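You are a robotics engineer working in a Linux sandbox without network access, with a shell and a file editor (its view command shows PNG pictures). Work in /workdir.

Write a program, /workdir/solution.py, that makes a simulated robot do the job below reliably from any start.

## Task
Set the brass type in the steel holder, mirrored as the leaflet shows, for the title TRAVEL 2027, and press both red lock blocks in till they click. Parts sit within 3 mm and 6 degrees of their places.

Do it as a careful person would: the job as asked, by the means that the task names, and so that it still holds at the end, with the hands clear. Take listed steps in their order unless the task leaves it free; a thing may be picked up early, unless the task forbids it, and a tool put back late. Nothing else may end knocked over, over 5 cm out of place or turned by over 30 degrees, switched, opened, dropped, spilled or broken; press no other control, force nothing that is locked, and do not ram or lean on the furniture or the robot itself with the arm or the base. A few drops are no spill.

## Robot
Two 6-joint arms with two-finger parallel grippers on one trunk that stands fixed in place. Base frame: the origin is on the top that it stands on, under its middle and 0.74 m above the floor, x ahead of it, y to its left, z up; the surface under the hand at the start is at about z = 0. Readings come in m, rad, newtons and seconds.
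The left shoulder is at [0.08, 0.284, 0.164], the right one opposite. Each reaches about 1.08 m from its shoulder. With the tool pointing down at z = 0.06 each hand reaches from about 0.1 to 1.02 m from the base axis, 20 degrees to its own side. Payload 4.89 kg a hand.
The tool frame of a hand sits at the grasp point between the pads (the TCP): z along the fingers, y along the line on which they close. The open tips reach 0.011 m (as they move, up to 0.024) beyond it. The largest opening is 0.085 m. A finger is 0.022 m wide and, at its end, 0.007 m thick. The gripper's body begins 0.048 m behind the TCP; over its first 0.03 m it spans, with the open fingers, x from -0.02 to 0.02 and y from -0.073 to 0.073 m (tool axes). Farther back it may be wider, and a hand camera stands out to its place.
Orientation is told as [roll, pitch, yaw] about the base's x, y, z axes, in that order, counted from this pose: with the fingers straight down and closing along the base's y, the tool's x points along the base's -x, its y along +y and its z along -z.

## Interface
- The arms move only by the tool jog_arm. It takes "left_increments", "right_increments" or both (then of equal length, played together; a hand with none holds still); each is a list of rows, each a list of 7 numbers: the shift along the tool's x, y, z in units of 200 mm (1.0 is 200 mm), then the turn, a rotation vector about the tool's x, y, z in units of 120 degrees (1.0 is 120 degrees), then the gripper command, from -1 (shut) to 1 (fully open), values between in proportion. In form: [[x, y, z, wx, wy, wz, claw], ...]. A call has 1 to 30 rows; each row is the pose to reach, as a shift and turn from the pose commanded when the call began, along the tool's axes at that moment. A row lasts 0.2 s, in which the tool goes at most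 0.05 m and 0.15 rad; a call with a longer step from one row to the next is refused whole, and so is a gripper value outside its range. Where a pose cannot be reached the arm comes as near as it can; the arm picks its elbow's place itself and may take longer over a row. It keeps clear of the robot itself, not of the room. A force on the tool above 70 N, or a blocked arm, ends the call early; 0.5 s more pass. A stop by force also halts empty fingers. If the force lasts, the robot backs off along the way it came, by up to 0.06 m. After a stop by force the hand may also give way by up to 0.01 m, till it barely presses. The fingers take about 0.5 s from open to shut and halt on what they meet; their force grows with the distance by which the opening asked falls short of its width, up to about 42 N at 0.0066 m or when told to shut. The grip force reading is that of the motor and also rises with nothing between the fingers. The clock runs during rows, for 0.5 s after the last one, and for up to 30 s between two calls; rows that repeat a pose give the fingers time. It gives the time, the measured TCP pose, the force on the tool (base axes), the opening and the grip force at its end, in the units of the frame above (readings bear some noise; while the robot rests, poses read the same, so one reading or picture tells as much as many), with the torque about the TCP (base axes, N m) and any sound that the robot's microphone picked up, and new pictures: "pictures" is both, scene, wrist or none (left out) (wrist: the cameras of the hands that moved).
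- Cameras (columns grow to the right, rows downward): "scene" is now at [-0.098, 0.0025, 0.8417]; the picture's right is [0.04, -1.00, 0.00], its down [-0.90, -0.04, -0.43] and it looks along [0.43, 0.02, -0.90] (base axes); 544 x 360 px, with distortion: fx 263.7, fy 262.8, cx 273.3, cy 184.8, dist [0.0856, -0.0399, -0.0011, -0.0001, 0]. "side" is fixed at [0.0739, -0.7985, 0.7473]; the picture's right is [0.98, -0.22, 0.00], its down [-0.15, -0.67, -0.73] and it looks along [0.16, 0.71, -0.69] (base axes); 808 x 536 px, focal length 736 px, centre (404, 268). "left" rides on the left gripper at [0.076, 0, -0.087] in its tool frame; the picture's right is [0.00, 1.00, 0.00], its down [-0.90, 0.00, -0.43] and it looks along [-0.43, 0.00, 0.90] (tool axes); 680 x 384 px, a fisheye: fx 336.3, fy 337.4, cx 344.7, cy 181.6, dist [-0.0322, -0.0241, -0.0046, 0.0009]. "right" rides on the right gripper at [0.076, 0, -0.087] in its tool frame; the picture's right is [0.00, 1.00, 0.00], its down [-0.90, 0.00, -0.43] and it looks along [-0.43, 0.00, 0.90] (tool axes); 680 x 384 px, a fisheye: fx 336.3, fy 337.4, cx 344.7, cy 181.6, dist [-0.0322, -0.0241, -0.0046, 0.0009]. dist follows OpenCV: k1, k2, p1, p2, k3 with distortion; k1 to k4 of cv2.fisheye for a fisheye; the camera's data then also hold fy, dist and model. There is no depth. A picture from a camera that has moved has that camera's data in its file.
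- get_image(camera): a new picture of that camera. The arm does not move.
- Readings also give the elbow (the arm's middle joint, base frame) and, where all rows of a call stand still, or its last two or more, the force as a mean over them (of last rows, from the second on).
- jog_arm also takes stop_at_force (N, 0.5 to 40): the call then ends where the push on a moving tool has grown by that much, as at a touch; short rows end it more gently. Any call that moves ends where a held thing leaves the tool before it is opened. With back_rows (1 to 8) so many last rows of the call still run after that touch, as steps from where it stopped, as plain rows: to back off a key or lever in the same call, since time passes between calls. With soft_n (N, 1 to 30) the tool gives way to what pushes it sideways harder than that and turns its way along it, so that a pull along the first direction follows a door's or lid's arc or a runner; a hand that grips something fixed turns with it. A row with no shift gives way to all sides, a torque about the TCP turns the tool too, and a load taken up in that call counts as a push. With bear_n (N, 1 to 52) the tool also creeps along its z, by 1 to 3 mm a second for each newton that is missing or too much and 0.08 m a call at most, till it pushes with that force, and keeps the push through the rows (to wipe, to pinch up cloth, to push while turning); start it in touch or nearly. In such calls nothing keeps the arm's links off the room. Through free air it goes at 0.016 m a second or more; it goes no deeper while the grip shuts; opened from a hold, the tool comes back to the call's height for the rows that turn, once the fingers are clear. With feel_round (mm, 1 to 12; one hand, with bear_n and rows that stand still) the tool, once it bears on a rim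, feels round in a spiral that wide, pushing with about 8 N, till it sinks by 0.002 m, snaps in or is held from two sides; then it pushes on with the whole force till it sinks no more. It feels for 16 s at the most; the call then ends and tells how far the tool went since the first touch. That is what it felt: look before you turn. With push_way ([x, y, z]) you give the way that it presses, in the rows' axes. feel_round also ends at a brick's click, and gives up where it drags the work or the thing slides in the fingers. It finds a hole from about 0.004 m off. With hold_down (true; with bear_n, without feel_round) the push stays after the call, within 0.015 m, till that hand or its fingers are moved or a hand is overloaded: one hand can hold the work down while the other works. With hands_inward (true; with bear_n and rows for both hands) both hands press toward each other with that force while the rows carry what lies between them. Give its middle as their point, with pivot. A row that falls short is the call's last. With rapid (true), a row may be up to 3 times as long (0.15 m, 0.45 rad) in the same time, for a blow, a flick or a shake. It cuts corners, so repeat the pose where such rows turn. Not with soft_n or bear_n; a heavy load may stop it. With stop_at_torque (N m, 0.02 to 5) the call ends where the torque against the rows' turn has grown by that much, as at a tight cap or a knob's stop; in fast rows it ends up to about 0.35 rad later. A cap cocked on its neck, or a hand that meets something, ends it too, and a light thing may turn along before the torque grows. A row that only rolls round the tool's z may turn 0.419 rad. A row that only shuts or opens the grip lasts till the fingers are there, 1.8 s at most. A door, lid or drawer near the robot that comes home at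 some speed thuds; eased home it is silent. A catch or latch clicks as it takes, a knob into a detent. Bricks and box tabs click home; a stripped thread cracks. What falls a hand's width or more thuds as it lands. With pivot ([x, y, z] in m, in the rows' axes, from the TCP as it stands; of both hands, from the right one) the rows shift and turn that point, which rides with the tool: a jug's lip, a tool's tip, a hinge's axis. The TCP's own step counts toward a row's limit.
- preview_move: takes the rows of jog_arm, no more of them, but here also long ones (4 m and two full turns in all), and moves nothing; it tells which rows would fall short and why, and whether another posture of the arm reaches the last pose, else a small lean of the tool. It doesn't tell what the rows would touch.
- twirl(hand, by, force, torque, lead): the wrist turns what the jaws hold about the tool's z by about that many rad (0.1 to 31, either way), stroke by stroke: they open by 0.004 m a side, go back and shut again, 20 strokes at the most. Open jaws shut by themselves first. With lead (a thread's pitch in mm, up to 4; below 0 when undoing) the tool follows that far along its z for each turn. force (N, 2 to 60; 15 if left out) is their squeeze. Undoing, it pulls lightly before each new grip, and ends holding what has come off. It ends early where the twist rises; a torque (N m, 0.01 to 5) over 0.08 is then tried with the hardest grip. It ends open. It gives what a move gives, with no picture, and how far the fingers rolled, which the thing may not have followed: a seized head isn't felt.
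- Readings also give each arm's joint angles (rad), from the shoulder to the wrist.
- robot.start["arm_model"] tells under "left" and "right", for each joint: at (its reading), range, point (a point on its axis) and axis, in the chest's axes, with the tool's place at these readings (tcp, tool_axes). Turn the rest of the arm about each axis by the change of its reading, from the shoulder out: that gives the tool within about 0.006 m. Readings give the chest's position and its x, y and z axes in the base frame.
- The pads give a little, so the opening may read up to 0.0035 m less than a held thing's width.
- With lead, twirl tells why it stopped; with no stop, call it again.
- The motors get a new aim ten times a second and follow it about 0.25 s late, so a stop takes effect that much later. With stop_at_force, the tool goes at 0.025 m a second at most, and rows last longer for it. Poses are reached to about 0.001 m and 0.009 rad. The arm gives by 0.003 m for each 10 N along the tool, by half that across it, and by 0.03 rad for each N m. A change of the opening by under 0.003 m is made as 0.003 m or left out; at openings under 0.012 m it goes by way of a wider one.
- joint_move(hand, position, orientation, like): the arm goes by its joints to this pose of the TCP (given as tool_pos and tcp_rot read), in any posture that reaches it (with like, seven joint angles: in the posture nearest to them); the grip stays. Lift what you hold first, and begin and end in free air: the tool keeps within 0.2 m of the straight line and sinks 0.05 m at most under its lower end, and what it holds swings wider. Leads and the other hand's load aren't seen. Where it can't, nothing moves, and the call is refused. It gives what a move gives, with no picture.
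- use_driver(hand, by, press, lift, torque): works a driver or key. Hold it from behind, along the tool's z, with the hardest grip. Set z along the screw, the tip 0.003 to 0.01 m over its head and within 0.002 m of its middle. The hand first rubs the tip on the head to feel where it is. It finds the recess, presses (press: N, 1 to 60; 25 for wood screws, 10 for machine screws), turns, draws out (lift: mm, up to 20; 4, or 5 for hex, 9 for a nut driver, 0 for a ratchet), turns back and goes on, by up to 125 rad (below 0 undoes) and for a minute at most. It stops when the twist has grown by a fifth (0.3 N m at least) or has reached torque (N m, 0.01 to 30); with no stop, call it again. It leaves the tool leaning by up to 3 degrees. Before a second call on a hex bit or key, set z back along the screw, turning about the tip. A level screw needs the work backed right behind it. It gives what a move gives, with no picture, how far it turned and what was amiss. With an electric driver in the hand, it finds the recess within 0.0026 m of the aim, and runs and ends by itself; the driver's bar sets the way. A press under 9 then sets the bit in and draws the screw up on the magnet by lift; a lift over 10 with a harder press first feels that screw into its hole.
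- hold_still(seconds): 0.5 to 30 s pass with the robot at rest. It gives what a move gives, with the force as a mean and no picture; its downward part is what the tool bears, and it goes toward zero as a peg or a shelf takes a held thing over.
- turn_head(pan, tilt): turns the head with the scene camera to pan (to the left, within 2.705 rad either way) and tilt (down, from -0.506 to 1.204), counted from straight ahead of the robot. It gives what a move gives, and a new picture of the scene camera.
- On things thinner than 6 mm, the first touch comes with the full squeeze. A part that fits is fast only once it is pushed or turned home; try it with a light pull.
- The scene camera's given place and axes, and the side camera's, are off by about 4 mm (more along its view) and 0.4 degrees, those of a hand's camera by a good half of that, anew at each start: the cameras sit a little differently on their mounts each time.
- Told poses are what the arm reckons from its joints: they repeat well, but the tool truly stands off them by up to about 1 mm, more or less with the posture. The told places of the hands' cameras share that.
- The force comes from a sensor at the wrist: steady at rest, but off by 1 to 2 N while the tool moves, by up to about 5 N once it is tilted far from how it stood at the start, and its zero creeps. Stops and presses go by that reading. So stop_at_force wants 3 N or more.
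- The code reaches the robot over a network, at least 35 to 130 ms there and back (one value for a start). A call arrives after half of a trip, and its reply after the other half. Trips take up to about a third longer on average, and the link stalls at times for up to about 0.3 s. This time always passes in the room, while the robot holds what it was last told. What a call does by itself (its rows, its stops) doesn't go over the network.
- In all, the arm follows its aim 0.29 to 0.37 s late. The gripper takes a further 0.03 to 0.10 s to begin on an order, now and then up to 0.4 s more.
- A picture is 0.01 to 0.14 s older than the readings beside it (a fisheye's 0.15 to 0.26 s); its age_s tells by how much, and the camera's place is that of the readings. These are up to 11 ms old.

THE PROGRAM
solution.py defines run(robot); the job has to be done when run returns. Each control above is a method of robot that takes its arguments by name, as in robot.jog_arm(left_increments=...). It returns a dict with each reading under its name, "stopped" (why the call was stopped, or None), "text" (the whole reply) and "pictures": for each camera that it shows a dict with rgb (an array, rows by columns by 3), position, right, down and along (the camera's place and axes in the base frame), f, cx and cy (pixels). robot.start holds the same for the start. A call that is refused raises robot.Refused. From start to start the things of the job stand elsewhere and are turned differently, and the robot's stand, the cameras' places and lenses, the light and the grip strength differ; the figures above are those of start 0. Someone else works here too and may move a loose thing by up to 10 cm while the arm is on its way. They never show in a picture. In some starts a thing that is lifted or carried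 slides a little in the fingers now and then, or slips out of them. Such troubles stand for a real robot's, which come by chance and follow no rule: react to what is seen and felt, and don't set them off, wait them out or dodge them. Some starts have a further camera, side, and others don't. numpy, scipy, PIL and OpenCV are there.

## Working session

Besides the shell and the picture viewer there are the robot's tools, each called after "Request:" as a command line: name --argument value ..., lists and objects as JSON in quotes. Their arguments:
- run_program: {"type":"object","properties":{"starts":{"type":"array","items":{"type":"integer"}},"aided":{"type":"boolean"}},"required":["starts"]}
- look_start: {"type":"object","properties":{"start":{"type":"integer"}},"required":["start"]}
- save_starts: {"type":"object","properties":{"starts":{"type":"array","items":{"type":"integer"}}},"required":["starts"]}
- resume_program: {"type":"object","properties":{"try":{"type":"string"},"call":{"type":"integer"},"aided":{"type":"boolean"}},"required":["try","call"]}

Start 0 reads:
clock: 0.0
left_tool_pos: [0.6579, 0.3738, 0.3141]
left_tcp_rot: [0.0, 0.0, 0.0]
left_wrist_force: [0.0, 0.0, 0.0]
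left_wrist_torque: [0.0, 0.0, 0.0]
left_width: 0.085
left_grip_force: 0.0
left_joint angles: [-0.148, 0.22, 0.0, 1.408, 1.628, 1.571, -0.148]
left_elbow: [0.1531, 0.427, 0.5788]
right_tool_pos: [0.5346, -0.1718, 0.286]
right_tcp_rot: [0.002, -0.003, 0.003]
right_wrist_force: [0.0, 0.0, 0.0]
right_wrist_torque: [0.0, 0.0, 0.0]
right_width: 0.085
right_grip_force: 0.0
right_joint angles: [0.229, 0.072, 0.0, 1.653, 1.728, 1.569, 0.223]
right_elbow: [0.0878, -0.4061, 0.5878]
chest position: [0.0, -0.0001, 0.1639]
chest axes: [[1.0, 0.0, 0.0], [0.0, 1.0, 0.0], [0.0, 0.0, 1.0]]
head pan, tilt: [0.04, 1.122]
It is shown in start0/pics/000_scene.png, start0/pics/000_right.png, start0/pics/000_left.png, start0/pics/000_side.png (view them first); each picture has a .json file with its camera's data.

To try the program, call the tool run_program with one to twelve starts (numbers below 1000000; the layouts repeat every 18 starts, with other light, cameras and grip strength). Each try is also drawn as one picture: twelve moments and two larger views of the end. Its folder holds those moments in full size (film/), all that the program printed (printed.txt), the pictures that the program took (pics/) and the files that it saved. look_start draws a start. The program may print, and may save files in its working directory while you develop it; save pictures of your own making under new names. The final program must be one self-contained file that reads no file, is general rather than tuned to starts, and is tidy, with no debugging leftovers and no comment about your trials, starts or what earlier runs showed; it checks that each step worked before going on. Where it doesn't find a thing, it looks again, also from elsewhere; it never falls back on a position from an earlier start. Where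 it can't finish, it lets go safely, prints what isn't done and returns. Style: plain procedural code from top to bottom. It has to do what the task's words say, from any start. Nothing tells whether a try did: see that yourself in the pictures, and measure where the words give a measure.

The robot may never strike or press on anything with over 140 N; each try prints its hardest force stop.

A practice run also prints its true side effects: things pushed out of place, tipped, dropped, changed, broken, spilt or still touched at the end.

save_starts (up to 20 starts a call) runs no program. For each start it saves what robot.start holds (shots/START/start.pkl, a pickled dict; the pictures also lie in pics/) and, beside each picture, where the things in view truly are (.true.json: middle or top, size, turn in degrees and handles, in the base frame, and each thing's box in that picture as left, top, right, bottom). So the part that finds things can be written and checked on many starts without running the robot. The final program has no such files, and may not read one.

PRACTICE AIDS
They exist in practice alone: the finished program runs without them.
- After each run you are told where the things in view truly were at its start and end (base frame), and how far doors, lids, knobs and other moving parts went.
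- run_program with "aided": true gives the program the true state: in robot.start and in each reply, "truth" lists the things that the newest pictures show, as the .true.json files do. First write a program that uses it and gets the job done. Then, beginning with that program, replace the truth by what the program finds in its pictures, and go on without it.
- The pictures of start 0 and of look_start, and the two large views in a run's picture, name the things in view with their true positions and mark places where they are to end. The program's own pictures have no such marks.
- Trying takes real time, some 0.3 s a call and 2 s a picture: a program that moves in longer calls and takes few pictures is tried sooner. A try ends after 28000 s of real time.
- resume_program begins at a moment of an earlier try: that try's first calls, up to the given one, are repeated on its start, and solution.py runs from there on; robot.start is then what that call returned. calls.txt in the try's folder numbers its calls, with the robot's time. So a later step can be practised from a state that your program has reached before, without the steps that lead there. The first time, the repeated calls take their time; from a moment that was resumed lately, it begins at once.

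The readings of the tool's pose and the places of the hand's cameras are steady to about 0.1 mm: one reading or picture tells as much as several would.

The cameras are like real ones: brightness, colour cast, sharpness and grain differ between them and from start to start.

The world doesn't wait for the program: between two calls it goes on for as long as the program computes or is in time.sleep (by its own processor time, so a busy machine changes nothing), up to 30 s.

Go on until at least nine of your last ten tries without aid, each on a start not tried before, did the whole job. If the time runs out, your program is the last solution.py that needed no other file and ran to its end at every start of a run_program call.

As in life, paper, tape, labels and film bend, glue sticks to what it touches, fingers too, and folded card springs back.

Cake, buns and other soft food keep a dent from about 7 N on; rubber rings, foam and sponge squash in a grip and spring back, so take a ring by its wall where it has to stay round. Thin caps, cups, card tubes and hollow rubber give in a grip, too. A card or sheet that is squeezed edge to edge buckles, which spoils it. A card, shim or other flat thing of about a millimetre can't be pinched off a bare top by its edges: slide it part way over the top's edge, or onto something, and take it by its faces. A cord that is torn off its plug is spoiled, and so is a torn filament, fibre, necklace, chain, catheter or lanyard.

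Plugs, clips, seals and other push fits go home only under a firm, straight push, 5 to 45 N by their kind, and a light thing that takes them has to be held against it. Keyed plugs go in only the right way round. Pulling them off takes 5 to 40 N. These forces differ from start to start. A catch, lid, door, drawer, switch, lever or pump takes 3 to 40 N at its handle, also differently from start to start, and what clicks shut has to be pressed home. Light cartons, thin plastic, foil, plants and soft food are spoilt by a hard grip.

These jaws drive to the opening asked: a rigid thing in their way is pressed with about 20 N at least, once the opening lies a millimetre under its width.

```bash
cd /workdir; ls -laR . | head -50; cat start0/pics/*.json; nproc; python3 -V
```

```text
.:
total 16
drwxr-xr-x  4 agent agent 4096 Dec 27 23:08 .
drwxr-xr-x 22 root  root  4096 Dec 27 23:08 ..
drwxr-xr-x  2 agent agent 4096 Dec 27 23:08 pics
drwxr-xr-x  3 agent agent 4096 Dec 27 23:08 start0

./pics:
total 8
drwxr-xr-x 2 agent agent 4096 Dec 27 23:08 .
drwxr-xr-x 4 agent agent 4096 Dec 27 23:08 ..

./start0:
total 12
drwxr-xr-x 3 agent agent 4096 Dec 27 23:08 .
drwxr-xr-x 4 agent agent 4096 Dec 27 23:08 ..
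drwxr-xr-x 2 agent agent 4096 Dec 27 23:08 pics

./start0/pics:
total 1508
drwxr-xr-x 2 agent agent   4096 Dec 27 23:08 .
drwxr-xr-x 3 agent agent   4096 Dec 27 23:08 ..
-rw-r--r-- 1 agent agent    275 Jan  1  1970 000_left.json
-rw-r--r-- 1 agent agent 285671 Jan  1  1970 000_left.png
-rw-r--r-- 1 agent agent    272 Jan  1  1970 000_right.json
-rw-r--r-- 1 agent agent 385693 Jan  1  1970 000_right.png
-rw-r--r-- 1 agent agent    278 Jan  1  1970 000_scene.json
-rw-r--r-- 1 agent agent 291432 Jan  1  1970 000_scene.png
-rw-r--r-- 1 agent agent    199 Jan  1  1970 000_side.json
-rw-r--r-- 1 agent agent 546270 Jan  1  1970 000_side.png
{"position": [0.5808, 0.3731, 0.4015], "right": [-0.0006, 1.0, -0.0005], "down": [0.9032, 0.0007, 0.4293], "along": [0.4293, -0.0002, -0.9032], "f": 336.3, "cx": 344.7, "cy": 181.6, "fy": 337.4, "dist": [-0.0322, -0.0241, -0.0046, 0.0009], "model": "fisheye", "age_s": 0.239}{"position": [0.459, -0.1727, 0.372], "right": [-0.0049, 1.0, 0.0014], "down": [0.9021, 0.0038, 0.4315], "along": [0.4315, 0.0033, -0.9021], "f": 336.3, "cx": 344.7, "cy": 181.6, "fy": 337.4, "dist": [-0.0322, -0.0241, -0.0046, 0.0009], "model": "fisheye", "age_s": 0.197}{"position": [-0.098, 0.0025, 0.8417], "right": [0.0406, -0.9992, 0.0], "down": [-0.9004, -0.0366, -0.4335], "along": [0.4332, 0.0176, -0.9011], "f": 263.7, "cx": 273.3, "cy": 184.8, "fy": 262.8, "dist": [0.0856, -0.0399, -0.0011, -0.0001, 0], "model": "radial", "age_s": 0.035}{"position": [0.0739, -0.7985, 0.7473], "right": [0.9765, -0.2154, 0.0], "down": [-0.1476, -0.6692, -0.7283], "along": [0.1569, 0.7112, -0.6852], "f": 736.3, "cx": 404.0, "cy": 268.0, "age_s": 0.037}2
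Python 3.13.15
```

View /workdir/start0/pics/000_scene.png

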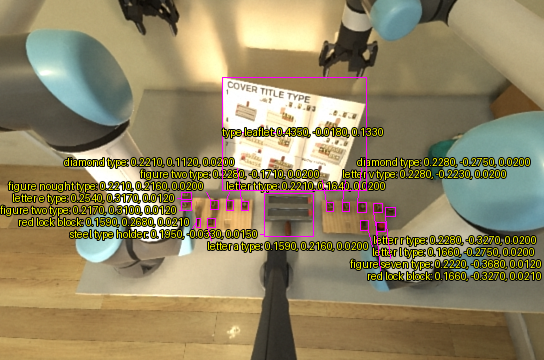

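View /workdir/start0/pics/000_right.png

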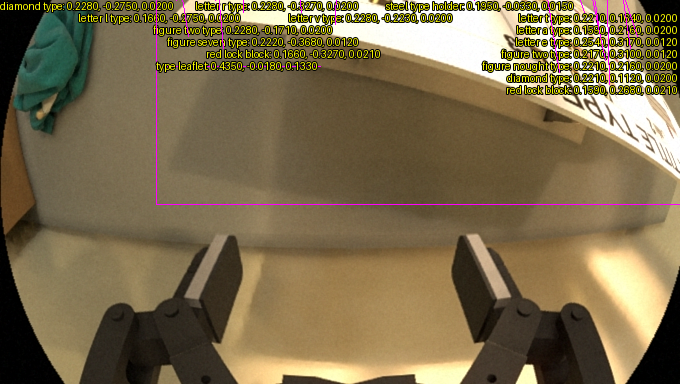

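View /workdir/start0/pics/000_left.png

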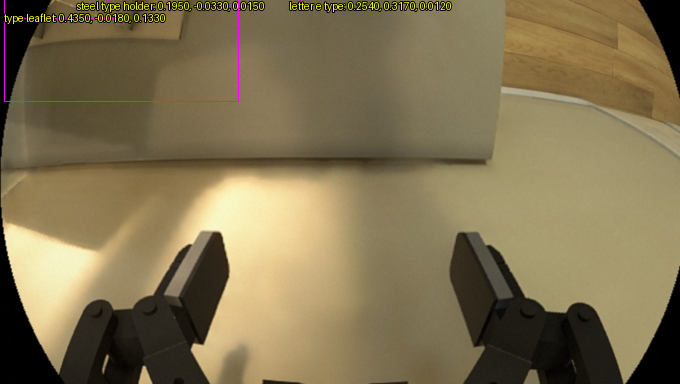

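View /workdir/start0/pics/000_side.png

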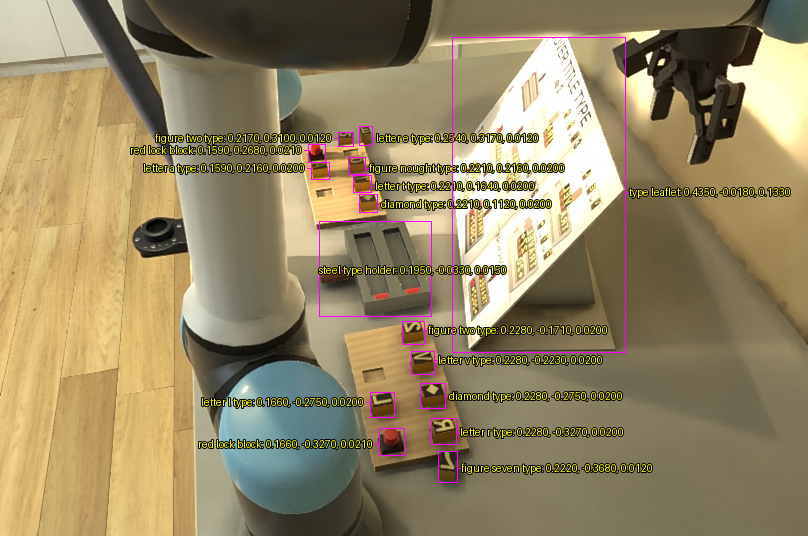

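Request:
save_starts --starts '[0,1,2,3,4,5,6,7,8,9,10,11,12,13,14,15,16,17]'

```text
shots/0: start.pkl, pics/000_scene.true.json, pics/000_right.true.json, pics/000_left.true.json, pics/000_side.true.json
shots/1: start.pkl, pics/000_scene.true.json, pics/000_right.true.json, pics/000_left.true.json, pics/000_side.true.json
shots/2: start.pkl, pics/000_scene.true.json, pics/000_right.true.json, pics/000_left.true.json, pics/000_side.true.json
shots/3: start.pkl, pics/000_scene.true.json, pics/000_right.true.json, pics/000_left.true.json, pics/000_side.true.json
shots/4: start.pkl, pics/000_scene.true.json, pics/000_right.true.json, pics/000_left.true.json, pics/000_side.true.json
shots/5: start.pkl, pics/000_scene.true.json, pics/000_right.true.json, pics/000_left.true.json, pics/000_side.true.json
shots/6: start.pkl, pics/000_scene.true.json, pics/000_right.true.json, pics/000_left.true.json, pics/000_side.true.json
shots/7: start.pkl, pics/000_scene.true.json, pics/000_right.true.json, pics/000_left.true.json, pics/000_side.true.json
shots/8: start.pkl, pics/000_scene.true.json, pics/000_right.true.json, pics/000_left.true.json, pics/000_side.true.json
shots/9: start.pkl, pics/000_scene.true.json, pics/000_right.true.json, pics/000_left.true.json, pics/000_side.true.json
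shots/10: start.pkl, pics/000_scene.true.json, pics/000_right.true.json, pics/000_left.true.json, pics/000_side.true.json
shots/11: start.pkl, pics/000_scene.true.json, pics/000_right.true.json, pics/000_left.true.json, pics/000_side.true.json
shots/12: start.pkl, pics/000_scene.true.json, pics/000_right.true.json, pics/000_left.true.json, pics/000_side.true.json
shots/13: start.pkl, pics/000_scene.true.json, pics/000_right.true.json, pics/000_left.true.json, pics/000_side.true.json
shots/14: start.pkl, pics/000_scene.true.json, pics/000_right.true.json, pics/000_left.true.json, pics/000_side.true.json
shots/15: start.pkl, pics/000_scene.true.json, pics/000_right.true.json, pics/000_left.true.json, pics/000_side.true.json
shots/16: start.pkl, pics/000_scene.true.json, pics/000_right.true.json, pics/000_left.true.json, pics/000_side.true.json
shots/17: start.pkl, pics/000_scene.true.json, pics/000_right.true.json, pics/000_left.true.json, pics/000_side.true.json
```

```bash
cd /workdir; ls shots/0/pics; cat shots/0/pics/000_scene.true.json; python3 -c "
import pickle
d=pickle.load(open('shots/0/start.pkl','rb'))
for k,v in d.items():
    if k=='pictures':
        for c,p in v.items(): print(c,{a:(b if a!='rgb' else b.shape) for a,b in p.items()})
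    else: print(k,':',v)
"
```

```text
000_left.json
000_left.png
000_left.true.json
000_right.json
000_right.png
000_right.true.json
000_scene.json
000_scene.png
000_scene.true.json
000_side.json
000_side.png
000_side.true.json
{"time_s": 0.0, "things": [{"name": "steel type holder", "centre": [0.195, -0.033, 0.015], "size": [0.156, 0.144, 0.029], "yaw": 91.0, "tilt": 0, "foot_top_z": [0.0, 0.029], "box": [264, 193, 313, 236]}, {"name": "letter t type", "centre": [0.221, 0.164, 0.02], "size": [0.018, 0.025, 0.023], "yaw": -90.0, "tilt": 0, "foot_top_z": [0.008, 0.031], "box": [226, 200, 233, 210]}, {"name": "letter r type", "centre": [0.228, -0.327, 0.02], "size": [0.018, 0.025, 0.023], "yaw": -90.0, "tilt": 0, "foot_top_z": [0.008, 0.031], "box": [373, 203, 382, 212]}, {"name": "letter a type", "centre": [0.159, 0.216, 0.02], "size": [0.018, 0.025, 0.023], "yaw": -90.0, "tilt": 0, "foot_top_z": [0.008, 0.031], "box": [207, 218, 215, 227]}, {"name": "letter v type", "centre": [0.228, -0.223, 0.02], "size": [0.018, 0.025, 0.023], "yaw": -90.0, "tilt": 0, "foot_top_z": [0.008, 0.031], "box": [342, 202, 349, 211]}, {"name": "letter e type", "centre": [0.254, 0.317, 0.012], "size": [0.018, 0.025, 0.023], "yaw": -179.0, "tilt": 0, "foot_top_z": [0.0, 0.023], "box": [181, 192, 191, 199]}, {"name": "letter l type", "centre": [0.166, -0.275, 0.02], "size": [0.018, 0.025, 0.023], "yaw": -90.0, "tilt": 0, "foot_top_z": [0.008, 0.031], "box": [360, 220, 368, 230]}, {"name": "diamond type", "centre": [0.228, -0.275, 0.02], "size": [0.018, 0.025, 0.023], "yaw": -90.0, "tilt": 0, "foot_top_z": [0.008, 0.031], "box": [357, 202, 366, 212]}, {"name": "figure two type", "centre": [0.217, 0.31, 0.012], "size": [0.018, 0.025, 0.023], "yaw": 75.0, "tilt": 0, "foot_top_z": [0.0, 0.023], "box":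 [181, 201, 191, 210]}, {"name": "figure nought type", "centre": [0.221, 0.216, 0.02], "size": [0.018, 0.025, 0.023], "yaw": -90.0, "tilt": 0, "foot_top_z": [0.008, 0.031], "box": [210, 200, 218, 209]}, {"name": "figure two type", "centre": [0.228, -0.171, 0.02], "size": [0.018, 0.025, 0.023], "yaw": -90.0, "tilt": 0, "foot_top_z": [0.008, 0.031], "box": [326, 202, 333, 211]}, {"name": "figure seven type", "centre": [0.222, -0.368, 0.012], "size": [0.018, 0.025, 0.023], "yaw": 160.0, "tilt": 0, "foot_top_z": [0.0, 0.023], "box": [385, 207, 395, 216]}, {"name": "diamond type", "centre": [0.221, 0.112, 0.02], "size": [0.018, 0.025, 0.023], "yaw": -90.0, "tilt": 0, "foot_top_z": [0.008, 0.031], "box": [241, 201, 248, 210]}, {"name": "red lock block", "centre": [0.159, 0.268, 0.021], "size": [0.022, 0.025, 0.026], "yaw": -90.0, "tilt": 0, "foot_top_z": [0.008, 0.034], "box": [196, 218, 200, 227]}, {"name": "red lock block", "centre": [0.166, -0.327, 0.021], "size": [0.022, 0.025, 0.026], "yaw": -90.0, "tilt": 0, "foot_top_z": [0.008, 0.034], "box": [376, 222, 385, 231]}, {"name": "type leaflet", "centre": [0.435, -0.018, 0.133], "size": [0.42, 0.193, 0.265], "yaw": -102.0, "tilt": 0, "foot_top_z": [0.0, 0.265], "box": [222, 77, 366, 190]}]}stopped : None
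text : clock: 0.0
left_tool_pos: [0.6579, 0.3738, 0.3141]
left_tcp_rot: [0.0, 0.0, 0.0]
left_wrist_force: [0.0, 0.0, 0.0]
left_wrist_torque: [0.0, 0.0, 0.0]
left_width: 0.085
left_grip_force: 0.0
left_joint angles: [-0.148, 0.22, 0.0, 1.408, 1.628, 1.571, -0.148]
left_elbow: [0.1531, 0.427, 0.5788]
right_tool_pos: [0.5346, -0.1718, 0.286]
right_tcp_rot: [0.002, -0.003, 0.003]
right_wrist_force: [0.0, 0.0, 0.0]
right_wrist_torque: [0.0, 0.0, 0.0]
right_width: 0.085
right_grip_force: 0.0
right_joint angles: [0.229, 0.072, 0.0, 1.653, 1.728, 1.569, 0.223]
right_elbow: [0.0878, -0.4061, 0.5878]
chest position: [0.0, -0.0001, 0.1639]
chest axes: [[1.0, 0.0, 0.0], [0.0, 1.0, 0.0], [0.0, 0.0, 1.0]]
head pan, tilt: [0.04, 1.122]
clock : 0.0
left_tool_pos : [0.6579, 0.3738, 0.3141]
left_tcp_rot : [0.0, 0.0, 0.0]
left_wrist_force : [0.0, 0.0, 0.0]
left_wrist_torque : [0.0, 0.0, 0.0]
left_width : 0.085
left_grip_force : 0.0
left_joint angles : [-0.148, 0.22, 0.0, 1.408, 1.628, 1.571, -0.148]
left_elbow : [0.1531, 0.427, 0.5788]
right_tool_pos : [0.5346, -0.1718, 0.286]
right_tcp_rot : [0.002, -0.003, 0.003]
right_wrist_force : [0.0, 0.0, 0.0]
right_wrist_torque : [0.0, 0.0, 0.0]
right_width : 0.085
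right_grip_force : 0.0
right_joint angles : [0.229, 0.072, 0.0, 1.653, 1.728, 1.569, 0.223]
right_elbow : [0.0878, -0.4061, 0.5878]
chest position : [0.0, -0.0001, 0.1639]
chest axes : [[1.0, 0.0, 0.0], [0.0, 1.0, 0.0], [0.0, 0.0, 1.0]]
head pan, tilt : [0.04, 1.122]
scene {'position': array([-0.098 ,  0.0025,  0.8417]), 'right': array([ 0.0406, -0.9992,  0.    ]), 'down': array([-0.9004, -0.0366, -0.4335]), 'along': array([ 0.4332,  0.0176, -0.9011]), 'f': 263.7, 'cx': 273.3, 'cy': 184.8, 'fy': 262.8, 'dist': array([ 0.0856, -0.0399, -0.0011, -0.0001,  0.    ]), 'model': 'radial', 'age_s': 0.035, 'rgb': (360, 544, 3)}
right {'position': array([ 0.459 , -0.1727,  0.372 ]), 'right': array([-0.0049,  1.    ,  0.0014]), 'down': array([0.9021, 0.0038, 0.4315]), 'along': array([ 0.4315,  0.0033, -0.9021]), 'f': 336.3, 'cx': 344.7, 'cy': 181.6, 'fy': 337.4, 'dist': array([-0.0322, -0.0241, -0.0046,  0.0009]), 'model': 'fisheye', 'age_s': 0.197, 'rgb': (384, 680, 3)}
left {'position': array([0.5808, 0.3731, 0.4015]), 'right': array([-6.e-04,  1.e+00, -5.e-04]), 'down': array([9.032e-01, 7.000e-04, 4.293e-01]), 'along': array([ 4.293e-01, -2.000e-04, -9.032e-01]), 'f': 336.3, 'cx': 344.7, 'cy': 181.6, 'fy': 337.4, 'dist': array([-0.0322, -0.0241, -0.0046,  0.0009]), 'model': 'fisheye', 'age_s': 0.239, 'rgb': (384, 680, 3)}
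side {'position': array([ 0.0739, -0.7985,  0.7473]), 'right': array([ 0.9765, -0.2154,  0.    ]), 'down': array([-0.1476, -0.6692, -0.7283]), 'along': array([ 0.1569,  0.7112, -0.6852]), 'f': 736.3, 'cx': 404.0, 'cy': 268.0, 'age_s': 0.037, 'rgb': (536, 808, 3)}
arm_model : {'left': {'at': [-0.14853, 0.22061, 0.0, 1.40778, 1.62839, 1.57027, -0.14853], 'range': [[-2.96706, 2.96706], [-1.65806, 1.95477], [0.0, 0.0], [0.03491, 2.86234], [-1.15192, 4.76475], [-2.96706, 2.96706], [-3.05433, 3.05433]], 'point': [[0.06, 0.42, 0.0], [0.0804, 0.2835, 0.0], [0.0804, 0.2835, 0.0], [0.153, 0.4268, 0.4147], [0.54, 0.4848, 0.3922], [0.5588, 0.3592, 0.3922], [0.6577, 0.3739, 0.2922]], 'axis': [[0.0, 0.0, -1.0], [-0.148, 0.989, 0.0], [0.0, 0.0, 0.0], [-0.148, 0.989, 0.0], [0.148, -0.989, 0.0], [0.989, 0.148, 0.0001], [-0.0002, 0.0005, 1.0]], 'slides': [False, False, False, False, False, False, False], 'tcp': [0.6578, 0.3739, 0.1502], 'tool_axes': [[-1.0, -0.0001, -0.0002], [-0.0001, 1.0, -0.0005], [0.0002, -0.0005, -1.0]]}, 'right': {'at': [0.22846, 0.07191, 0.0, 1.65318, 1.72805, 1.56992, 0.22427], 'range': [[-2.96706, 2.96706], [-1.65806, 1.95477], [0.0, 0.0], [0.03491, 2.86234], [-1.15192, 4.76475], [-2.96706, 2.96706], [-3.05433, 3.05433]], 'point': [[0.06, -0.42, 0.0], [0.0287, -0.2856, 0.0], [0.0287, -0.2856, 0.0], [0.0881, -0.4063, 0.4239], [0.4654, -0.3185, 0.3637], [0.4366, -0.1948, 0.3637], [0.5343, -0.172, 0.264]], 'axis': [[0.0, 0.0, 1.0], [-0.2265, 0.974, 0.0], [0.0, 0.0, 0.0], [-0.2265, 0.974, 0.0], [0.2265, -0.974, 0.0], [-0.974, -0.2265, -0.003], [0.0027, 0.0016, -1.0]], 'slides': [False, False, False, False, False, False, False], 'tcp': [0.5347, -0.1718, 0.122], 'tool_axes': [[-1.0, -0.0043, -0.0028], [-0.0043, 1.0, 0.0016], [0.0027, 0.0016, -1.0]]}}
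```

```bash
cd /workdir; cat > summ.py <<'E'
import pickle,json,glob,numpy as np,cv2
ims=[]
for s in range(18):
    d=pickle.load(open(f'shots/{s}/start.pkl','rb'))
    T={}
    L=[]
    for f in glob.glob(f'shots/{s}/pics/*.true.json'):
        for t in json.load(open(f))['things']:
            T[(t['name'],tuple(t['centre']))]=t
    print('---',s,d['left_tool_pos'],d['left_tcp_rot'],d['right_tool_pos'],d['right_tcp_rot'],d['head pan, tilt'],d['chest position'],list(d['pictures']), d['pictures']['scene']['position'])
    for k in sorted(T):
        t=T[k]; print('   ',t['name'][:16].ljust(16),t['centre'],t['yaw'],t['tilt'],t['size'] if 'type' not in t['name'][-4:] else '')
    ims.append(d['pictures']['scene']['rgb'])
print(set(i.shape for i in ims))
for k in range(3):
    cv2.imwrite(f'pics/m{k}.png',np.vstack([np.hstack(ims[k*6+r*3:k*6+r*3+3]) for r in range(2)])[...,::-1])
E
python3 summ.py
```

```text
--- 0 [0.6579, 0.3738, 0.3141] [0.0, 0.0, 0.0] [0.5346, -0.1718, 0.286] [0.002, -0.003, 0.003] [0.04, 1.122] [0.0, -0.0001, 0.1639] ['scene', 'right', 'left', 'side'] [-0.098   0.0025  0.8417]
    diamond type     [0.221, 0.112, 0.02] -90.0 0 
    diamond type     [0.228, -0.275, 0.02] -90.0 0 
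    figure nought ty [0.221, 0.216, 0.02] -90.0 0 
    figure seven typ [0.222, -0.368, 0.012] 160.0 0 
    figure two type  [0.217, 0.31, 0.012] 75.0 0 
    figure two type  [0.228, -0.171, 0.02] -90.0 0 
    letter a type    [0.159, 0.216, 0.02] -90.0 0 
    letter e type    [0.254, 0.317, 0.012] -179.0 0 
    letter l type    [0.166, -0.275, 0.02] -90.0 0 
    letter r type    [0.228, -0.327, 0.02] -90.0 0 
    letter t type    [0.221, 0.164, 0.02] -90.0 0 
    letter v type    [0.228, -0.223, 0.02] -90.0 0 
    red lock block   [0.159, 0.268, 0.021] -90.0 0 [0.022, 0.025, 0.026]
    red lock block   [0.166, -0.327, 0.021] -90.0 0 [0.022, 0.025, 0.026]
    steel type holde [0.195, -0.033, 0.015] 91.0 0 [0.156, 0.144, 0.029]
    type leaflet     [0.435, -0.018, 0.133] -102.0 0 [0.42, 0.193, 0.265]
--- 1 [0.4994, 0.2556, 0.3342] [0.0, 0.0, 0.0] [0.6067, -0.2441, 0.2631] [0.0, -0.001, 0.001] [-0.007, 1.216] [-0.0, 0.0, 0.1641] ['scene', 'right', 'left', 'side'] [-1.049e-01 -3.000e-04  8.361e-01]
    diamond type     [0.221, -0.326, 0.02] -90.0 0 
    diamond type     [0.232, 0.06, 0.02] -91.0 0 
    figure nought ty [0.162, 0.269, 0.012] -82.0 0 
    figure seven typ [0.159, -0.274, 0.02] -90.0 0 
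    figure two type  [0.171, 0.113, 0.02] -91.0 0 
    figure two type  [0.221, -0.222, 0.02] -90.0 0 
    letter a type    [0.172, 0.165, 0.02] -91.0 0 
    letter e type    [0.235, 0.216, 0.02] -91.0 0 
    letter l type    [0.159, -0.326, 0.02] -90.0 0 
    letter r type    [0.221, -0.378, 0.02] -90.0 0 
    letter t type    [0.115, 0.131, 0.009] -179.0 90 
    letter v type    [0.259, -0.322, 0.012] 169.0 0 
    red lock block   [0.173, 0.217, 0.021] -91.0 0 [0.022, 0.025, 0.026]
    red lock block   [0.228, -0.43, 0.013] -17.0 0 [0.022, 0.025, 0.026]
    steel type holde [0.2, -0.09, 0.015] -79.0 0 [0.156, 0.144, 0.029]
    type leaflet     [0.439, -0.068, 0.133] -89.0 0 [0.42, 0.193, 0.265]Traceback (most recent call last):
  File "/workdir/summ.py", line 10, in <module>
    print('---',s,d['left_tool_pos'],d['left_tcp_rot'],d['right_tool_pos'],d['right_tcp_rot'],d['head pan, tilt'],d['chest position'],list(d['pictures']), d['pictures']['scene']['position'])
                                                                                              ~^^^^^^^^^^^^^^^^^^
KeyError: 'head pan, tilt'
```

```bash
cd /workdir; sed -i "s/d\['head pan, tilt'\]/d.get('head pan, tilt')/; s/d\['chest position'\]/d.get('chest position')/" summ.py; python3 summ.py
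```

```text
--- 0 [0.6579, 0.3738, 0.3141] [0.0, 0.0, 0.0] [0.5346, -0.1718, 0.286] [0.002, -0.003, 0.003] [0.04, 1.122] [0.0, -0.0001, 0.1639] ['scene', 'right', 'left', 'side'] [-0.098   0.0025  0.8417]
    diamond type     [0.221, 0.112, 0.02] -90.0 0 
    diamond type     [0.228, -0.275, 0.02] -90.0 0 
    figure nought ty [0.221, 0.216, 0.02] -90.0 0 
    figure seven typ [0.222, -0.368, 0.012] 160.0 0 
    figure two type  [0.217, 0.31, 0.012] 75.0 0 
    figure two type  [0.228, -0.171, 0.02] -90.0 0 
    letter a type    [0.159, 0.216, 0.02] -90.0 0 
    letter e type    [0.254, 0.317, 0.012] -179.0 0 
    letter l type    [0.166, -0.275, 0.02] -90.0 0 
    letter r type    [0.228, -0.327, 0.02] -90.0 0 
    letter t type    [0.221, 0.164, 0.02] -90.0 0 
    letter v type    [0.228, -0.223, 0.02] -90.0 0 
    red lock block   [0.159, 0.268, 0.021] -90.0 0 [0.022, 0.025, 0.026]
    red lock block   [0.166, -0.327, 0.021] -90.0 0 [0.022, 0.025, 0.026]
    steel type holde [0.195, -0.033, 0.015] 91.0 0 [0.156, 0.144, 0.029]
    type leaflet     [0.435, -0.018, 0.133] -102.0 0 [0.42, 0.193, 0.265]
--- 1 [0.4994, 0.2556, 0.3342] [0.0, 0.0, 0.0] [0.6067, -0.2441, 0.2631] [0.0, -0.001, 0.001] [-0.007, 1.216] [-0.0, 0.0, 0.1641] ['scene', 'right', 'left', 'side'] [-1.049e-01 -3.000e-04  8.361e-01]
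    diamond type     [0.221, -0.326, 0.02] -90.0 0 
    diamond type     [0.232, 0.06, 0.02] -91.0 0 
    figure nought ty [0.162, 0.269, 0.012] -82.0 0 
    figure seven typ [0.159, -0.274, 0.02] -90.0 0 
    figure two type  [0.171, 0.113, 0.02] -91.0 0 
    figure two type  [0.221, -0.222, 0.02] -90.0 0 
    letter a type    [0.172, 0.165, 0.02] -91.0 0 
    letter e type    [0.235, 0.216, 0.02] -91.0 0 
    letter l type    [0.159, -0.326, 0.02] -90.0 0 
    letter r type    [0.221, -0.378, 0.02] -90.0 0 
    letter t type    [0.115, 0.131, 0.009] -179.0 90 
    letter v type    [0.259, -0.322, 0.012] 169.0 0 
    red lock block   [0.173, 0.217, 0.021] -91.0 0 [0.022, 0.025, 0.026]
    red lock block   [0.228, -0.43, 0.013] -17.0 0 [0.022, 0.025, 0.026]
    steel type holde [0.2, -0.09, 0.015] -79.0 0 [0.156, 0.144, 0.029]
    type leaflet     [0.439, -0.068, 0.133] -89.0 0 [0.42, 0.193, 0.265]
--- 2 [0.3128, 0.7261, 0.3217] [0.0, 0.0, 0.0] [0.5596, -0.0407, 0.259] [0.0, 0.002, -0.002] None [0.0002, 0.0001, 0.1639] ['scene', 'right', 'left', 'side'] [-0.1119  0.1334  1.1411]
    diamond type     [0.135, -0.33, 0.012] -139.0 0 
    diamond type     [0.221, 0.162, 0.02] -90.0 0 
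    figure nought ty [0.259, 0.214, 0.012] 20.0 0 
    figure seven typ [0.16, -0.172, 0.02] -84.0 0 
    figure two type  [0.189, 0.362, 0.012] -46.0 0 
    figure two type  [0.216, -0.113, 0.02] -84.0 0 
    letter a type    [0.159, 0.266, 0.02] -90.0 0 
    letter e type    [0.232, 0.367, 0.012] 118.0 0 
    letter l type    [0.166, -0.224, 0.02] -84.0 0 
    letter r type    [0.195, -0.329, 0.012] -161.0 0 
    letter t type    [0.221, 0.214, 0.02] -90.0 0 
    letter v type    [0.221, -0.165, 0.02] -84.0 0 
    red lock block   [0.121, 0.26, 0.013] 177.0 0 [0.022, 0.025, 0.026]
    red lock block   [0.171, -0.275, 0.021] -84.0 0 [0.022, 0.025, 0.026]
    steel type holde [0.216, 0.028, 0.015] -80.0 0 [0.156, 0.144, 0.029]
    type leaflet     [0.436, 0.004, 0.133] -89.0 0 [0.42, 0.193, 0.265]
--- 3 [0.3428, 0.7408, 0.3032] [0.002, 0.0, 0.0] [0.3882, 0.0193, 0.355] [0.002, 0.0, 0.0] None [0.0002, -0.0001, 0.1639] ['scene', 'right', 'left', 'side'] [-0.1729  0.037   1.1594]
    diamond type     [0.221, -0.226, 0.02] -90.0 0 
    diamond type     [0.236, 0.17, 0.02] -78.0 0 
    figure nought ty [0.215, 0.272, 0.02] -78.0 0 
    figure seven typ [0.159, -0.174, 0.02] -90.0 0 
    figure two type  [0.127, 0.149, 0.012] 96.0 0 
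    figure two type  [0.221, -0.122, 0.02] -90.0 0 
    letter a type    [0.154, 0.259, 0.02] -78.0 0 
    letter e type    [0.209, 0.368, 0.012] -116.0 0 
    letter l type    [0.159, -0.226, 0.02] -90.0 0 
    letter r type    [0.221, -0.278, 0.02] -90.0 0 
    letter t type    [0.148, 0.363, 0.012] 64.0 0 
    letter v type    [0.221, -0.174, 0.02] -90.0 0 
    red lock block   [0.143, 0.31, 0.021] -78.0 0 [0.022, 0.025, 0.026]
    red lock block   [0.218, -0.324, 0.013] -16.0 0 [0.022, 0.025, 0.026]
    steel type holde [0.184, 0.005, 0.015] -5.0 0 [0.156, 0.144, 0.029]
    type leaflet     [0.429, 0.053, 0.133] -92.0 0 [0.42, 0.193, 0.265]
--- 4 [0.4176, 0.5538, 0.3208] [0.0, 0.0, 0.0] [0.56, -0.0341, 0.2672] [0.0, 0.0, 0.0] [0.12, 1.206] [-0.0001, -0.0, 0.1641] ['scene', 'right', 'left', 'side'] [-0.1046  0.0067  0.8366]
    diamond type     [0.221, -0.226, 0.02] -90.0 0 
    diamond type     [0.221, 0.162, 0.02] -90.0 0 
    figure nought ty [0.221, 0.266, 0.02] -90.0 0 
    figure seven typ [0.258, -0.242, 0.012] -179.0 0 
    figure two type  [0.121, 0.268, 0.012] -164.0 0 
    figure two type  [0.221, -0.122, 0.02] -90.0 0 
    letter a type    [0.159, 0.266, 0.02] -90.0 0 
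    letter e type    [0.157, 0.36, 0.012] 18.0 0 
    letter l type    [0.159, -0.226, 0.02] -90.0 0 
    letter r type    [0.159, -0.279, 0.02] -91.0 0 
    letter t type    [0.221, 0.214, 0.02] -90.0 0 
    letter v type    [0.221, -0.174, 0.02] -90.0 0 
    red lock block   [0.193, -0.318, 0.013] -177.0 0 [0.022, 0.025, 0.026]
    red lock block   [0.259, 0.363, 0.013] -166.0 0 [0.022, 0.025, 0.026]
    steel type holde [0.182, 0.022, 0.015] -83.0 0 [0.156, 0.144, 0.029]
    type leaflet     [0.426, 0.01, 0.133] -100.0 0 [0.42, 0.193, 0.265]
--- 5 [0.3342, 0.7282, 0.2761] [0.0, 0.0, 0.0] [0.5579, -0.0588, 0.2982] [0.002, 0.0, -0.001] None [-0.0001, -0.0003, 0.164] ['scene', 'right', 'left', 'side'] [-0.1429  0.0972  1.1536]
    diamond type     [0.221, -0.226, 0.02] -90.0 0 
    diamond type     [0.221, 0.162, 0.02] -90.0 0 
    figure nought ty [0.257, 0.213, 0.012] -2.0 0 
    figure seven typ [0.159, -0.174, 0.02] -90.0 0 
    figure two type  [0.166, -0.329, 0.012] -105.0 0 
    figure two type  [0.258, 0.276, 0.012] 172.0 0 
    letter a type    [0.159, 0.266, 0.02] -90.0 0 
    letter e type    [0.165, 0.36, 0.012] 57.0 0 
    letter l type    [0.121, -0.299, 0.012] 7.0 0 
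    letter r type    [0.221, -0.278, 0.02] -90.0 0 
    letter t type    [0.232, 0.36, 0.012] -145.0 0 
    letter v type    [0.221, -0.174, 0.02] -90.0 0 
    red lock block   [0.159, -0.278, 0.021] -90.0 0 [0.022, 0.025, 0.026]
    red lock block   [0.159, 0.318, 0.021] -90.0 0 [0.022, 0.025, 0.026]
    steel type holde [0.156, 0.034, 0.015] 95.0 0 [0.156, 0.144, 0.029]
    type leaflet     [0.433, 0.095, 0.133] -95.0 0 [0.42, 0.193, 0.265]
--- 6 [0.3013, 0.775, 0.2674] [0.002, -0.002, 0.003] [0.4658, 0.0926, 0.3092] [0.0, 0.0, 0.0] None [0.0001, 0.0, 0.1641] ['scene', 'right', 'left', 'side'] [0.3779 0.0426 1.2338]
    diamond type     [0.102, 0.192, 0.009] -176.0 90 
    diamond type     [0.227, -0.173, 0.02] -88.0 0 
    figure nought ty [0.221, 0.316, 0.02] -90.0 0 
    figure seven typ [0.214, -0.28, 0.009] 145.0 90 
    figure two type  [0.171, 0.409, 0.012] -109.0 0 
    figure two type  [0.224, -0.069, 0.02] -88.0 0 
    letter a type    [0.159, 0.316, 0.02] -90.0 0 
    letter e type    [0.221, 0.368, 0.02] -90.0 0 
    letter l type    [0.131, -0.271, 0.012] -44.0 0 
    letter r type    [0.229, -0.225, 0.02] -88.0 0 
    letter t type    [0.221, 0.264, 0.02] -90.0 0 
    letter v type    [0.225, -0.121, 0.02] -88.0 0 
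    red lock block   [0.167, -0.227, 0.021] -88.0 0 [0.022, 0.025, 0.026]
    red lock block   [0.236, 0.412, 0.013] 62.0 0 [0.022, 0.025, 0.026]
    steel type holde [0.192, 0.066, 0.015] -90.0 0 [0.156, 0.144, 0.029]
    type leaflet     [0.434, 0.087, 0.133] -73.0 0 [0.42, 0.193, 0.265]
--- 7 [0.3098, 0.7824, 0.2572] [-0.002, 0.0, 0.002] [0.3837, 0.0602, 0.246] [0.002, -0.002, 0.0] None [-0.0001, 0.0, 0.1641] ['scene', 'right', 'left', 'side'] [-0.1821  0.1302  1.1825]
    diamond type     [0.221, -0.226, 0.02] -90.0 0 
    diamond type     [0.257, 0.242, 0.012] 177.0 0 
    figure nought ty [0.216, 0.36, 0.012] 132.0 0 
    figure seven typ [0.241, -0.325, 0.012] 12.0 0 
    figure two type  [0.159, 0.214, 0.02] -90.0 0 
    figure two type  [0.221, -0.122, 0.02] -90.0 0 
    letter a type    [0.121, 0.248, 0.012] -19.0 0 
    letter e type    [0.256, 0.369, 0.012] 17.0 0 
    letter l type    [0.159, -0.226, 0.02] -90.0 0 
    letter r type    [0.174, -0.324, 0.012] 15.0 0 
    letter t type    [0.221, 0.214, 0.02] -90.0 0 
    letter v type    [0.221, -0.174, 0.02] -90.0 0 
    red lock block   [0.148, 0.365, 0.013] 126.0 0 [0.022, 0.025, 0.026]
    red lock block   [0.159, -0.278, 0.021] -90.0 0 [0.022, 0.025, 0.026]
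    steel type holde [0.197, 0.015, 0.015] -102.0 0 [0.156, 0.144, 0.029]
    type leaflet     [0.432, 0.02, 0.133] -100.0 0 [0.42, 0.193, 0.265]
--- 8 [0.4358, 0.5701, 0.3542] [0.002, -0.002, 0.0] [0.3877, 0.0264, 0.2639] [0.0, 0.0, -0.002] [-0.033, 1.248] [0.0, -0.0001, 0.164] ['scene', 'right', 'left', 'side'] [-0.1075 -0.0018  0.8344]
    diamond type     [0.121, 0.139, 0.012] -91.0 0 
    diamond type     [0.221, -0.226, 0.02] -90.0 0 
    figure nought ty [0.175, 0.371, 0.012] -152.0 0 
    figure seven typ [0.159, -0.174, 0.02] -90.0 0 
    figure two type  [0.159, 0.214, 0.02] -90.0 0 
    figure two type  [0.221, -0.122, 0.02] -90.0 0 
    letter a type    [0.159, 0.266, 0.02] -90.0 0 
    letter e type    [0.221, 0.318, 0.02] -90.0 0 
    letter l type    [0.159, -0.226, 0.02] -90.0 0 
    letter r type    [0.177, -0.328, 0.012] 23.0 0 
    letter t type    [0.221, 0.214, 0.02] -90.0 0 
    letter v type    [0.121, -0.248, 0.012] 178.0 0 
    red lock block   [0.127, -0.32, 0.013] 108.0 0 [0.022, 0.025, 0.026]
    red lock block   [0.222, 0.361, 0.013] 167.0 0 [0.022, 0.025, 0.026]
    steel type holde [0.164, 0.0, 0.015] 175.0 0 [0.156, 0.144, 0.029]
    type leaflet     [0.42, 0.055, 0.133] -107.0 0 [0.42, 0.193, 0.265]
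--- 9 [0.4448, 0.5717, 0.3246] [0.0, 0.0, 0.0] [0.3876, 0.0232, 0.2531] [0.0, 0.0, 0.0] [-0.044, 1.206] [-0.0001, 0.0001, 0.1639] ['scene', 'right', 'left', 'side'] [-0.1042 -0.0025  0.8366]
    diamond type     [0.221, -0.226, 0.02] -90.0 0 
    diamond type     [0.221, 0.162, 0.02] -90.0 0 
    figure nought ty [0.224, 0.36, 0.012] 49.0 0 
    figure seven typ [0.159, -0.174, 0.02] -90.0 0 
    figure two type  [0.1, -0.138, 0.009] 2.0 90 
    figure two type  [0.159, 0.214, 0.02] -90.0 0 
    letter a type    [0.159, 0.266, 0.02] -90.0 0 
    letter e type    [0.151, 0.368, 0.012] -6.0 0 
    letter l type    [0.159, -0.226, 0.02] -90.0 0 
    letter r type    [0.13, -0.33, 0.012] -49.0 0 
    letter t type    [0.221, 0.214, 0.02] -90.0 0 
    letter v type    [0.221, -0.174, 0.02] -90.0 0 
    red lock block   [0.159, -0.278, 0.021] -90.0 0 [0.022, 0.025, 0.026]
    red lock block   [0.159, 0.318, 0.021] -90.0 0 [0.022, 0.025, 0.026]
    steel type holde [0.229, 0.012, 0.015] -88.0 0 [0.156, 0.144, 0.029]
    type leaflet     [0.438, -0.011, 0.133] -93.0 0 [0.42, 0.193, 0.265]
--- 10 [0.5942, 0.2912, 0.2577] [0.0, 0.002, -0.002] [0.5876, -0.1156, 0.2861] [0.0, 0.0, 0.0] [-0.105, 1.201] [-0.0, -0.0001, 0.1639] ['scene', 'right', 'left', 'side'] [-0.1041 -0.0059  0.837 ]
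    diamond type     [0.156, 0.268, 0.012] -118.0 0 
    diamond type     [0.263, -0.305, 0.012] 23.0 0 
    figure nought ty [0.221, 0.166, 0.02] -90.0 0 
    figure seven typ [0.259, -0.225, 0.012] 166.0 0 
    figure two type  [0.221, -0.222, 0.02] -90.0 0 
    figure two type  [0.221, 0.264, 0.012] 2.0 0 
    letter a type    [0.159, 0.166, 0.02] -90.0 0 
    letter e type    [0.221, 0.218, 0.02] -90.0 0 
    letter l type    [0.159, -0.326, 0.02] -90.0 0 
    letter r type    [0.169, -0.426, 0.012] -64.0 0 
    letter t type    [0.221, 0.114, 0.02] -90.0 0 
    letter v type    [0.121, -0.292, 0.012] 13.0 0 
    red lock block   [0.159, 0.218, 0.021] -90.0 0 [0.022, 0.025, 0.026]
    red lock block   [0.256, -0.415, 0.013] -34.0 0 [0.022, 0.025, 0.026]
    steel type holde [0.202, -0.068, 0.015] 82.0 0 [0.156, 0.144, 0.029]
    type leaflet     [0.422, -0.126, 0.133] -97.0 0 [0.42, 0.193, 0.265]
--- 11 [0.4082, 0.435, 0.2609] [0.0, 0.002, 0.0] [0.56, -0.0335, 0.339] [0.0, 0.0, 0.0] None [0.0001, -0.0, 0.1639] ['scene', 'right', 'left', 'side'] [ 0.5187 -0.0489  1.1253]
    diamond type     [0.221, -0.226, 0.02] -90.0 0 
    diamond type     [0.221, 0.162, 0.02] -90.0 0 
    figure nought ty [0.221, 0.266, 0.02] -90.0 0 
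    figure seven typ [0.159, -0.174, 0.02] -90.0 0 
    figure two type  [0.159, 0.214, 0.02] -90.0 0 
    figure two type  [0.256, -0.138, 0.012] 4.0 0 
    letter a type    [0.159, 0.266, 0.02] -90.0 0 
    letter e type    [0.158, 0.375, 0.009] -91.0 90 
    letter l type    [0.143, -0.322, 0.012] 30.0 0 
    letter r type    [0.221, -0.278, 0.02] -90.0 0 
    letter t type    [0.221, 0.214, 0.02] -90.0 0 
    letter v type    [0.221, -0.174, 0.02] -90.0 0 
    red lock block   [0.205, 0.366, 0.013] 131.0 0 [0.022, 0.025, 0.026]
    red lock block   [0.241, -0.328, 0.013] -82.0 0 [0.022, 0.025, 0.026]
    steel type holde [0.192, 0.024, 0.015] -90.0 0 [0.156, 0.144, 0.029]
    type leaflet     [0.441, 0.009, 0.133] -72.0 0 [0.42, 0.193, 0.265]
--- 12 [0.4569, 0.3868, 0.3253] [0.0, 0.0, 0.0] [0.6206, -0.0618, 0.2568] [0.0, 0.002, 0.0] [0.161, 1.185] [0.0001, -0.0001, 0.1639] ['scene', 'right', 'left', 'side'] [-0.1032  0.0092  0.8379]
    diamond type     [0.221, -0.226, 0.02] -90.0 0 
    diamond type     [0.221, 0.162, 0.02] -90.0 0 
    figure nought ty [0.221, 0.266, 0.02] -90.0 0 
    figure seven typ [0.177, -0.327, 0.012] -150.0 0 
    figure two type  [0.187, 0.355, 0.012] 90.0 0 
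    figure two type  [0.221, -0.122, 0.02] -90.0 0 
    letter a type    [0.159, 0.266, 0.02] -90.0 0 
    letter e type    [0.221, 0.318, 0.02] -90.0 0 
    letter l type    [0.102, -0.266, 0.009] -169.0 90 
    letter r type    [0.259, -0.17, 0.012] -4.0 0 
    letter t type    [0.245, 0.361, 0.012] -67.0 0 
    letter v type    [0.221, -0.174, 0.02] -90.0 0 
    red lock block   [0.125, -0.32, 0.013] -133.0 0 [0.022, 0.025, 0.026]
    red lock block   [0.159, 0.318, 0.021] -90.0 0 [0.022, 0.025, 0.026]
    steel type holde [0.226, 0.02, 0.015] 99.0 0 [0.156, 0.144, 0.029]
    type leaflet     [0.426, 0.027, 0.133] -91.0 0 [0.42, 0.193, 0.265]
--- 13 [0.5418, 0.1455, 0.2925] [0.0, 0.0, 0.0] [0.2835, -0.7356, 0.3198] [0.0, 0.002, 0.004] None [-0.0, 0.0001, 0.1641] ['scene', 'right', 'left', 'side'] [ 0.524  -0.157   1.1437]
    diamond type     [0.221, -0.326, 0.02] -90.0 0 
    diamond type     [0.221, 0.062, 0.02] -90.0 0 
    figure nought ty [0.185, 0.256, 0.012] 73.0 0 
    figure seven typ [0.159, -0.274, 0.02] -90.0 0 
    figure two type  [0.159, 0.114, 0.02] -90.0 0 
    figure two type  [0.221, -0.222, 0.02] -90.0 0 
    letter a type    [0.159, 0.166, 0.02] -90.0 0 
    letter e type    [0.221, 0.218, 0.02] -90.0 0 
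    letter l type    [0.241, -0.429, 0.012] -60.0 0 
    letter r type    [0.174, -0.417, 0.012] 77.0 0 
    letter t type    [0.276, 0.137, 0.009] -175.0 90 
    letter v type    [0.221, -0.274, 0.02] -90.0 0 
    red lock block   [0.159, -0.378, 0.021] -90.0 0 [0.022, 0.025, 0.026]
    red lock block   [0.25, 0.26, 0.013] -69.0 0 [0.022, 0.025, 0.026]
    steel type holde [0.185, -0.081, 0.015] -20.0 0 [0.156, 0.144, 0.029]Traceback (most recent call last):
  File "/workdir/summ.py", line 12, in <module>
    t=T[k]; print('   ',t['name'][:16].ljust(16),t['centre'],t['yaw'],t['tilt'],t['size'] if 'type' not in t['name'][-4:] else '')
                                                             ~^^^^^^^
KeyError: 'yaw'
```

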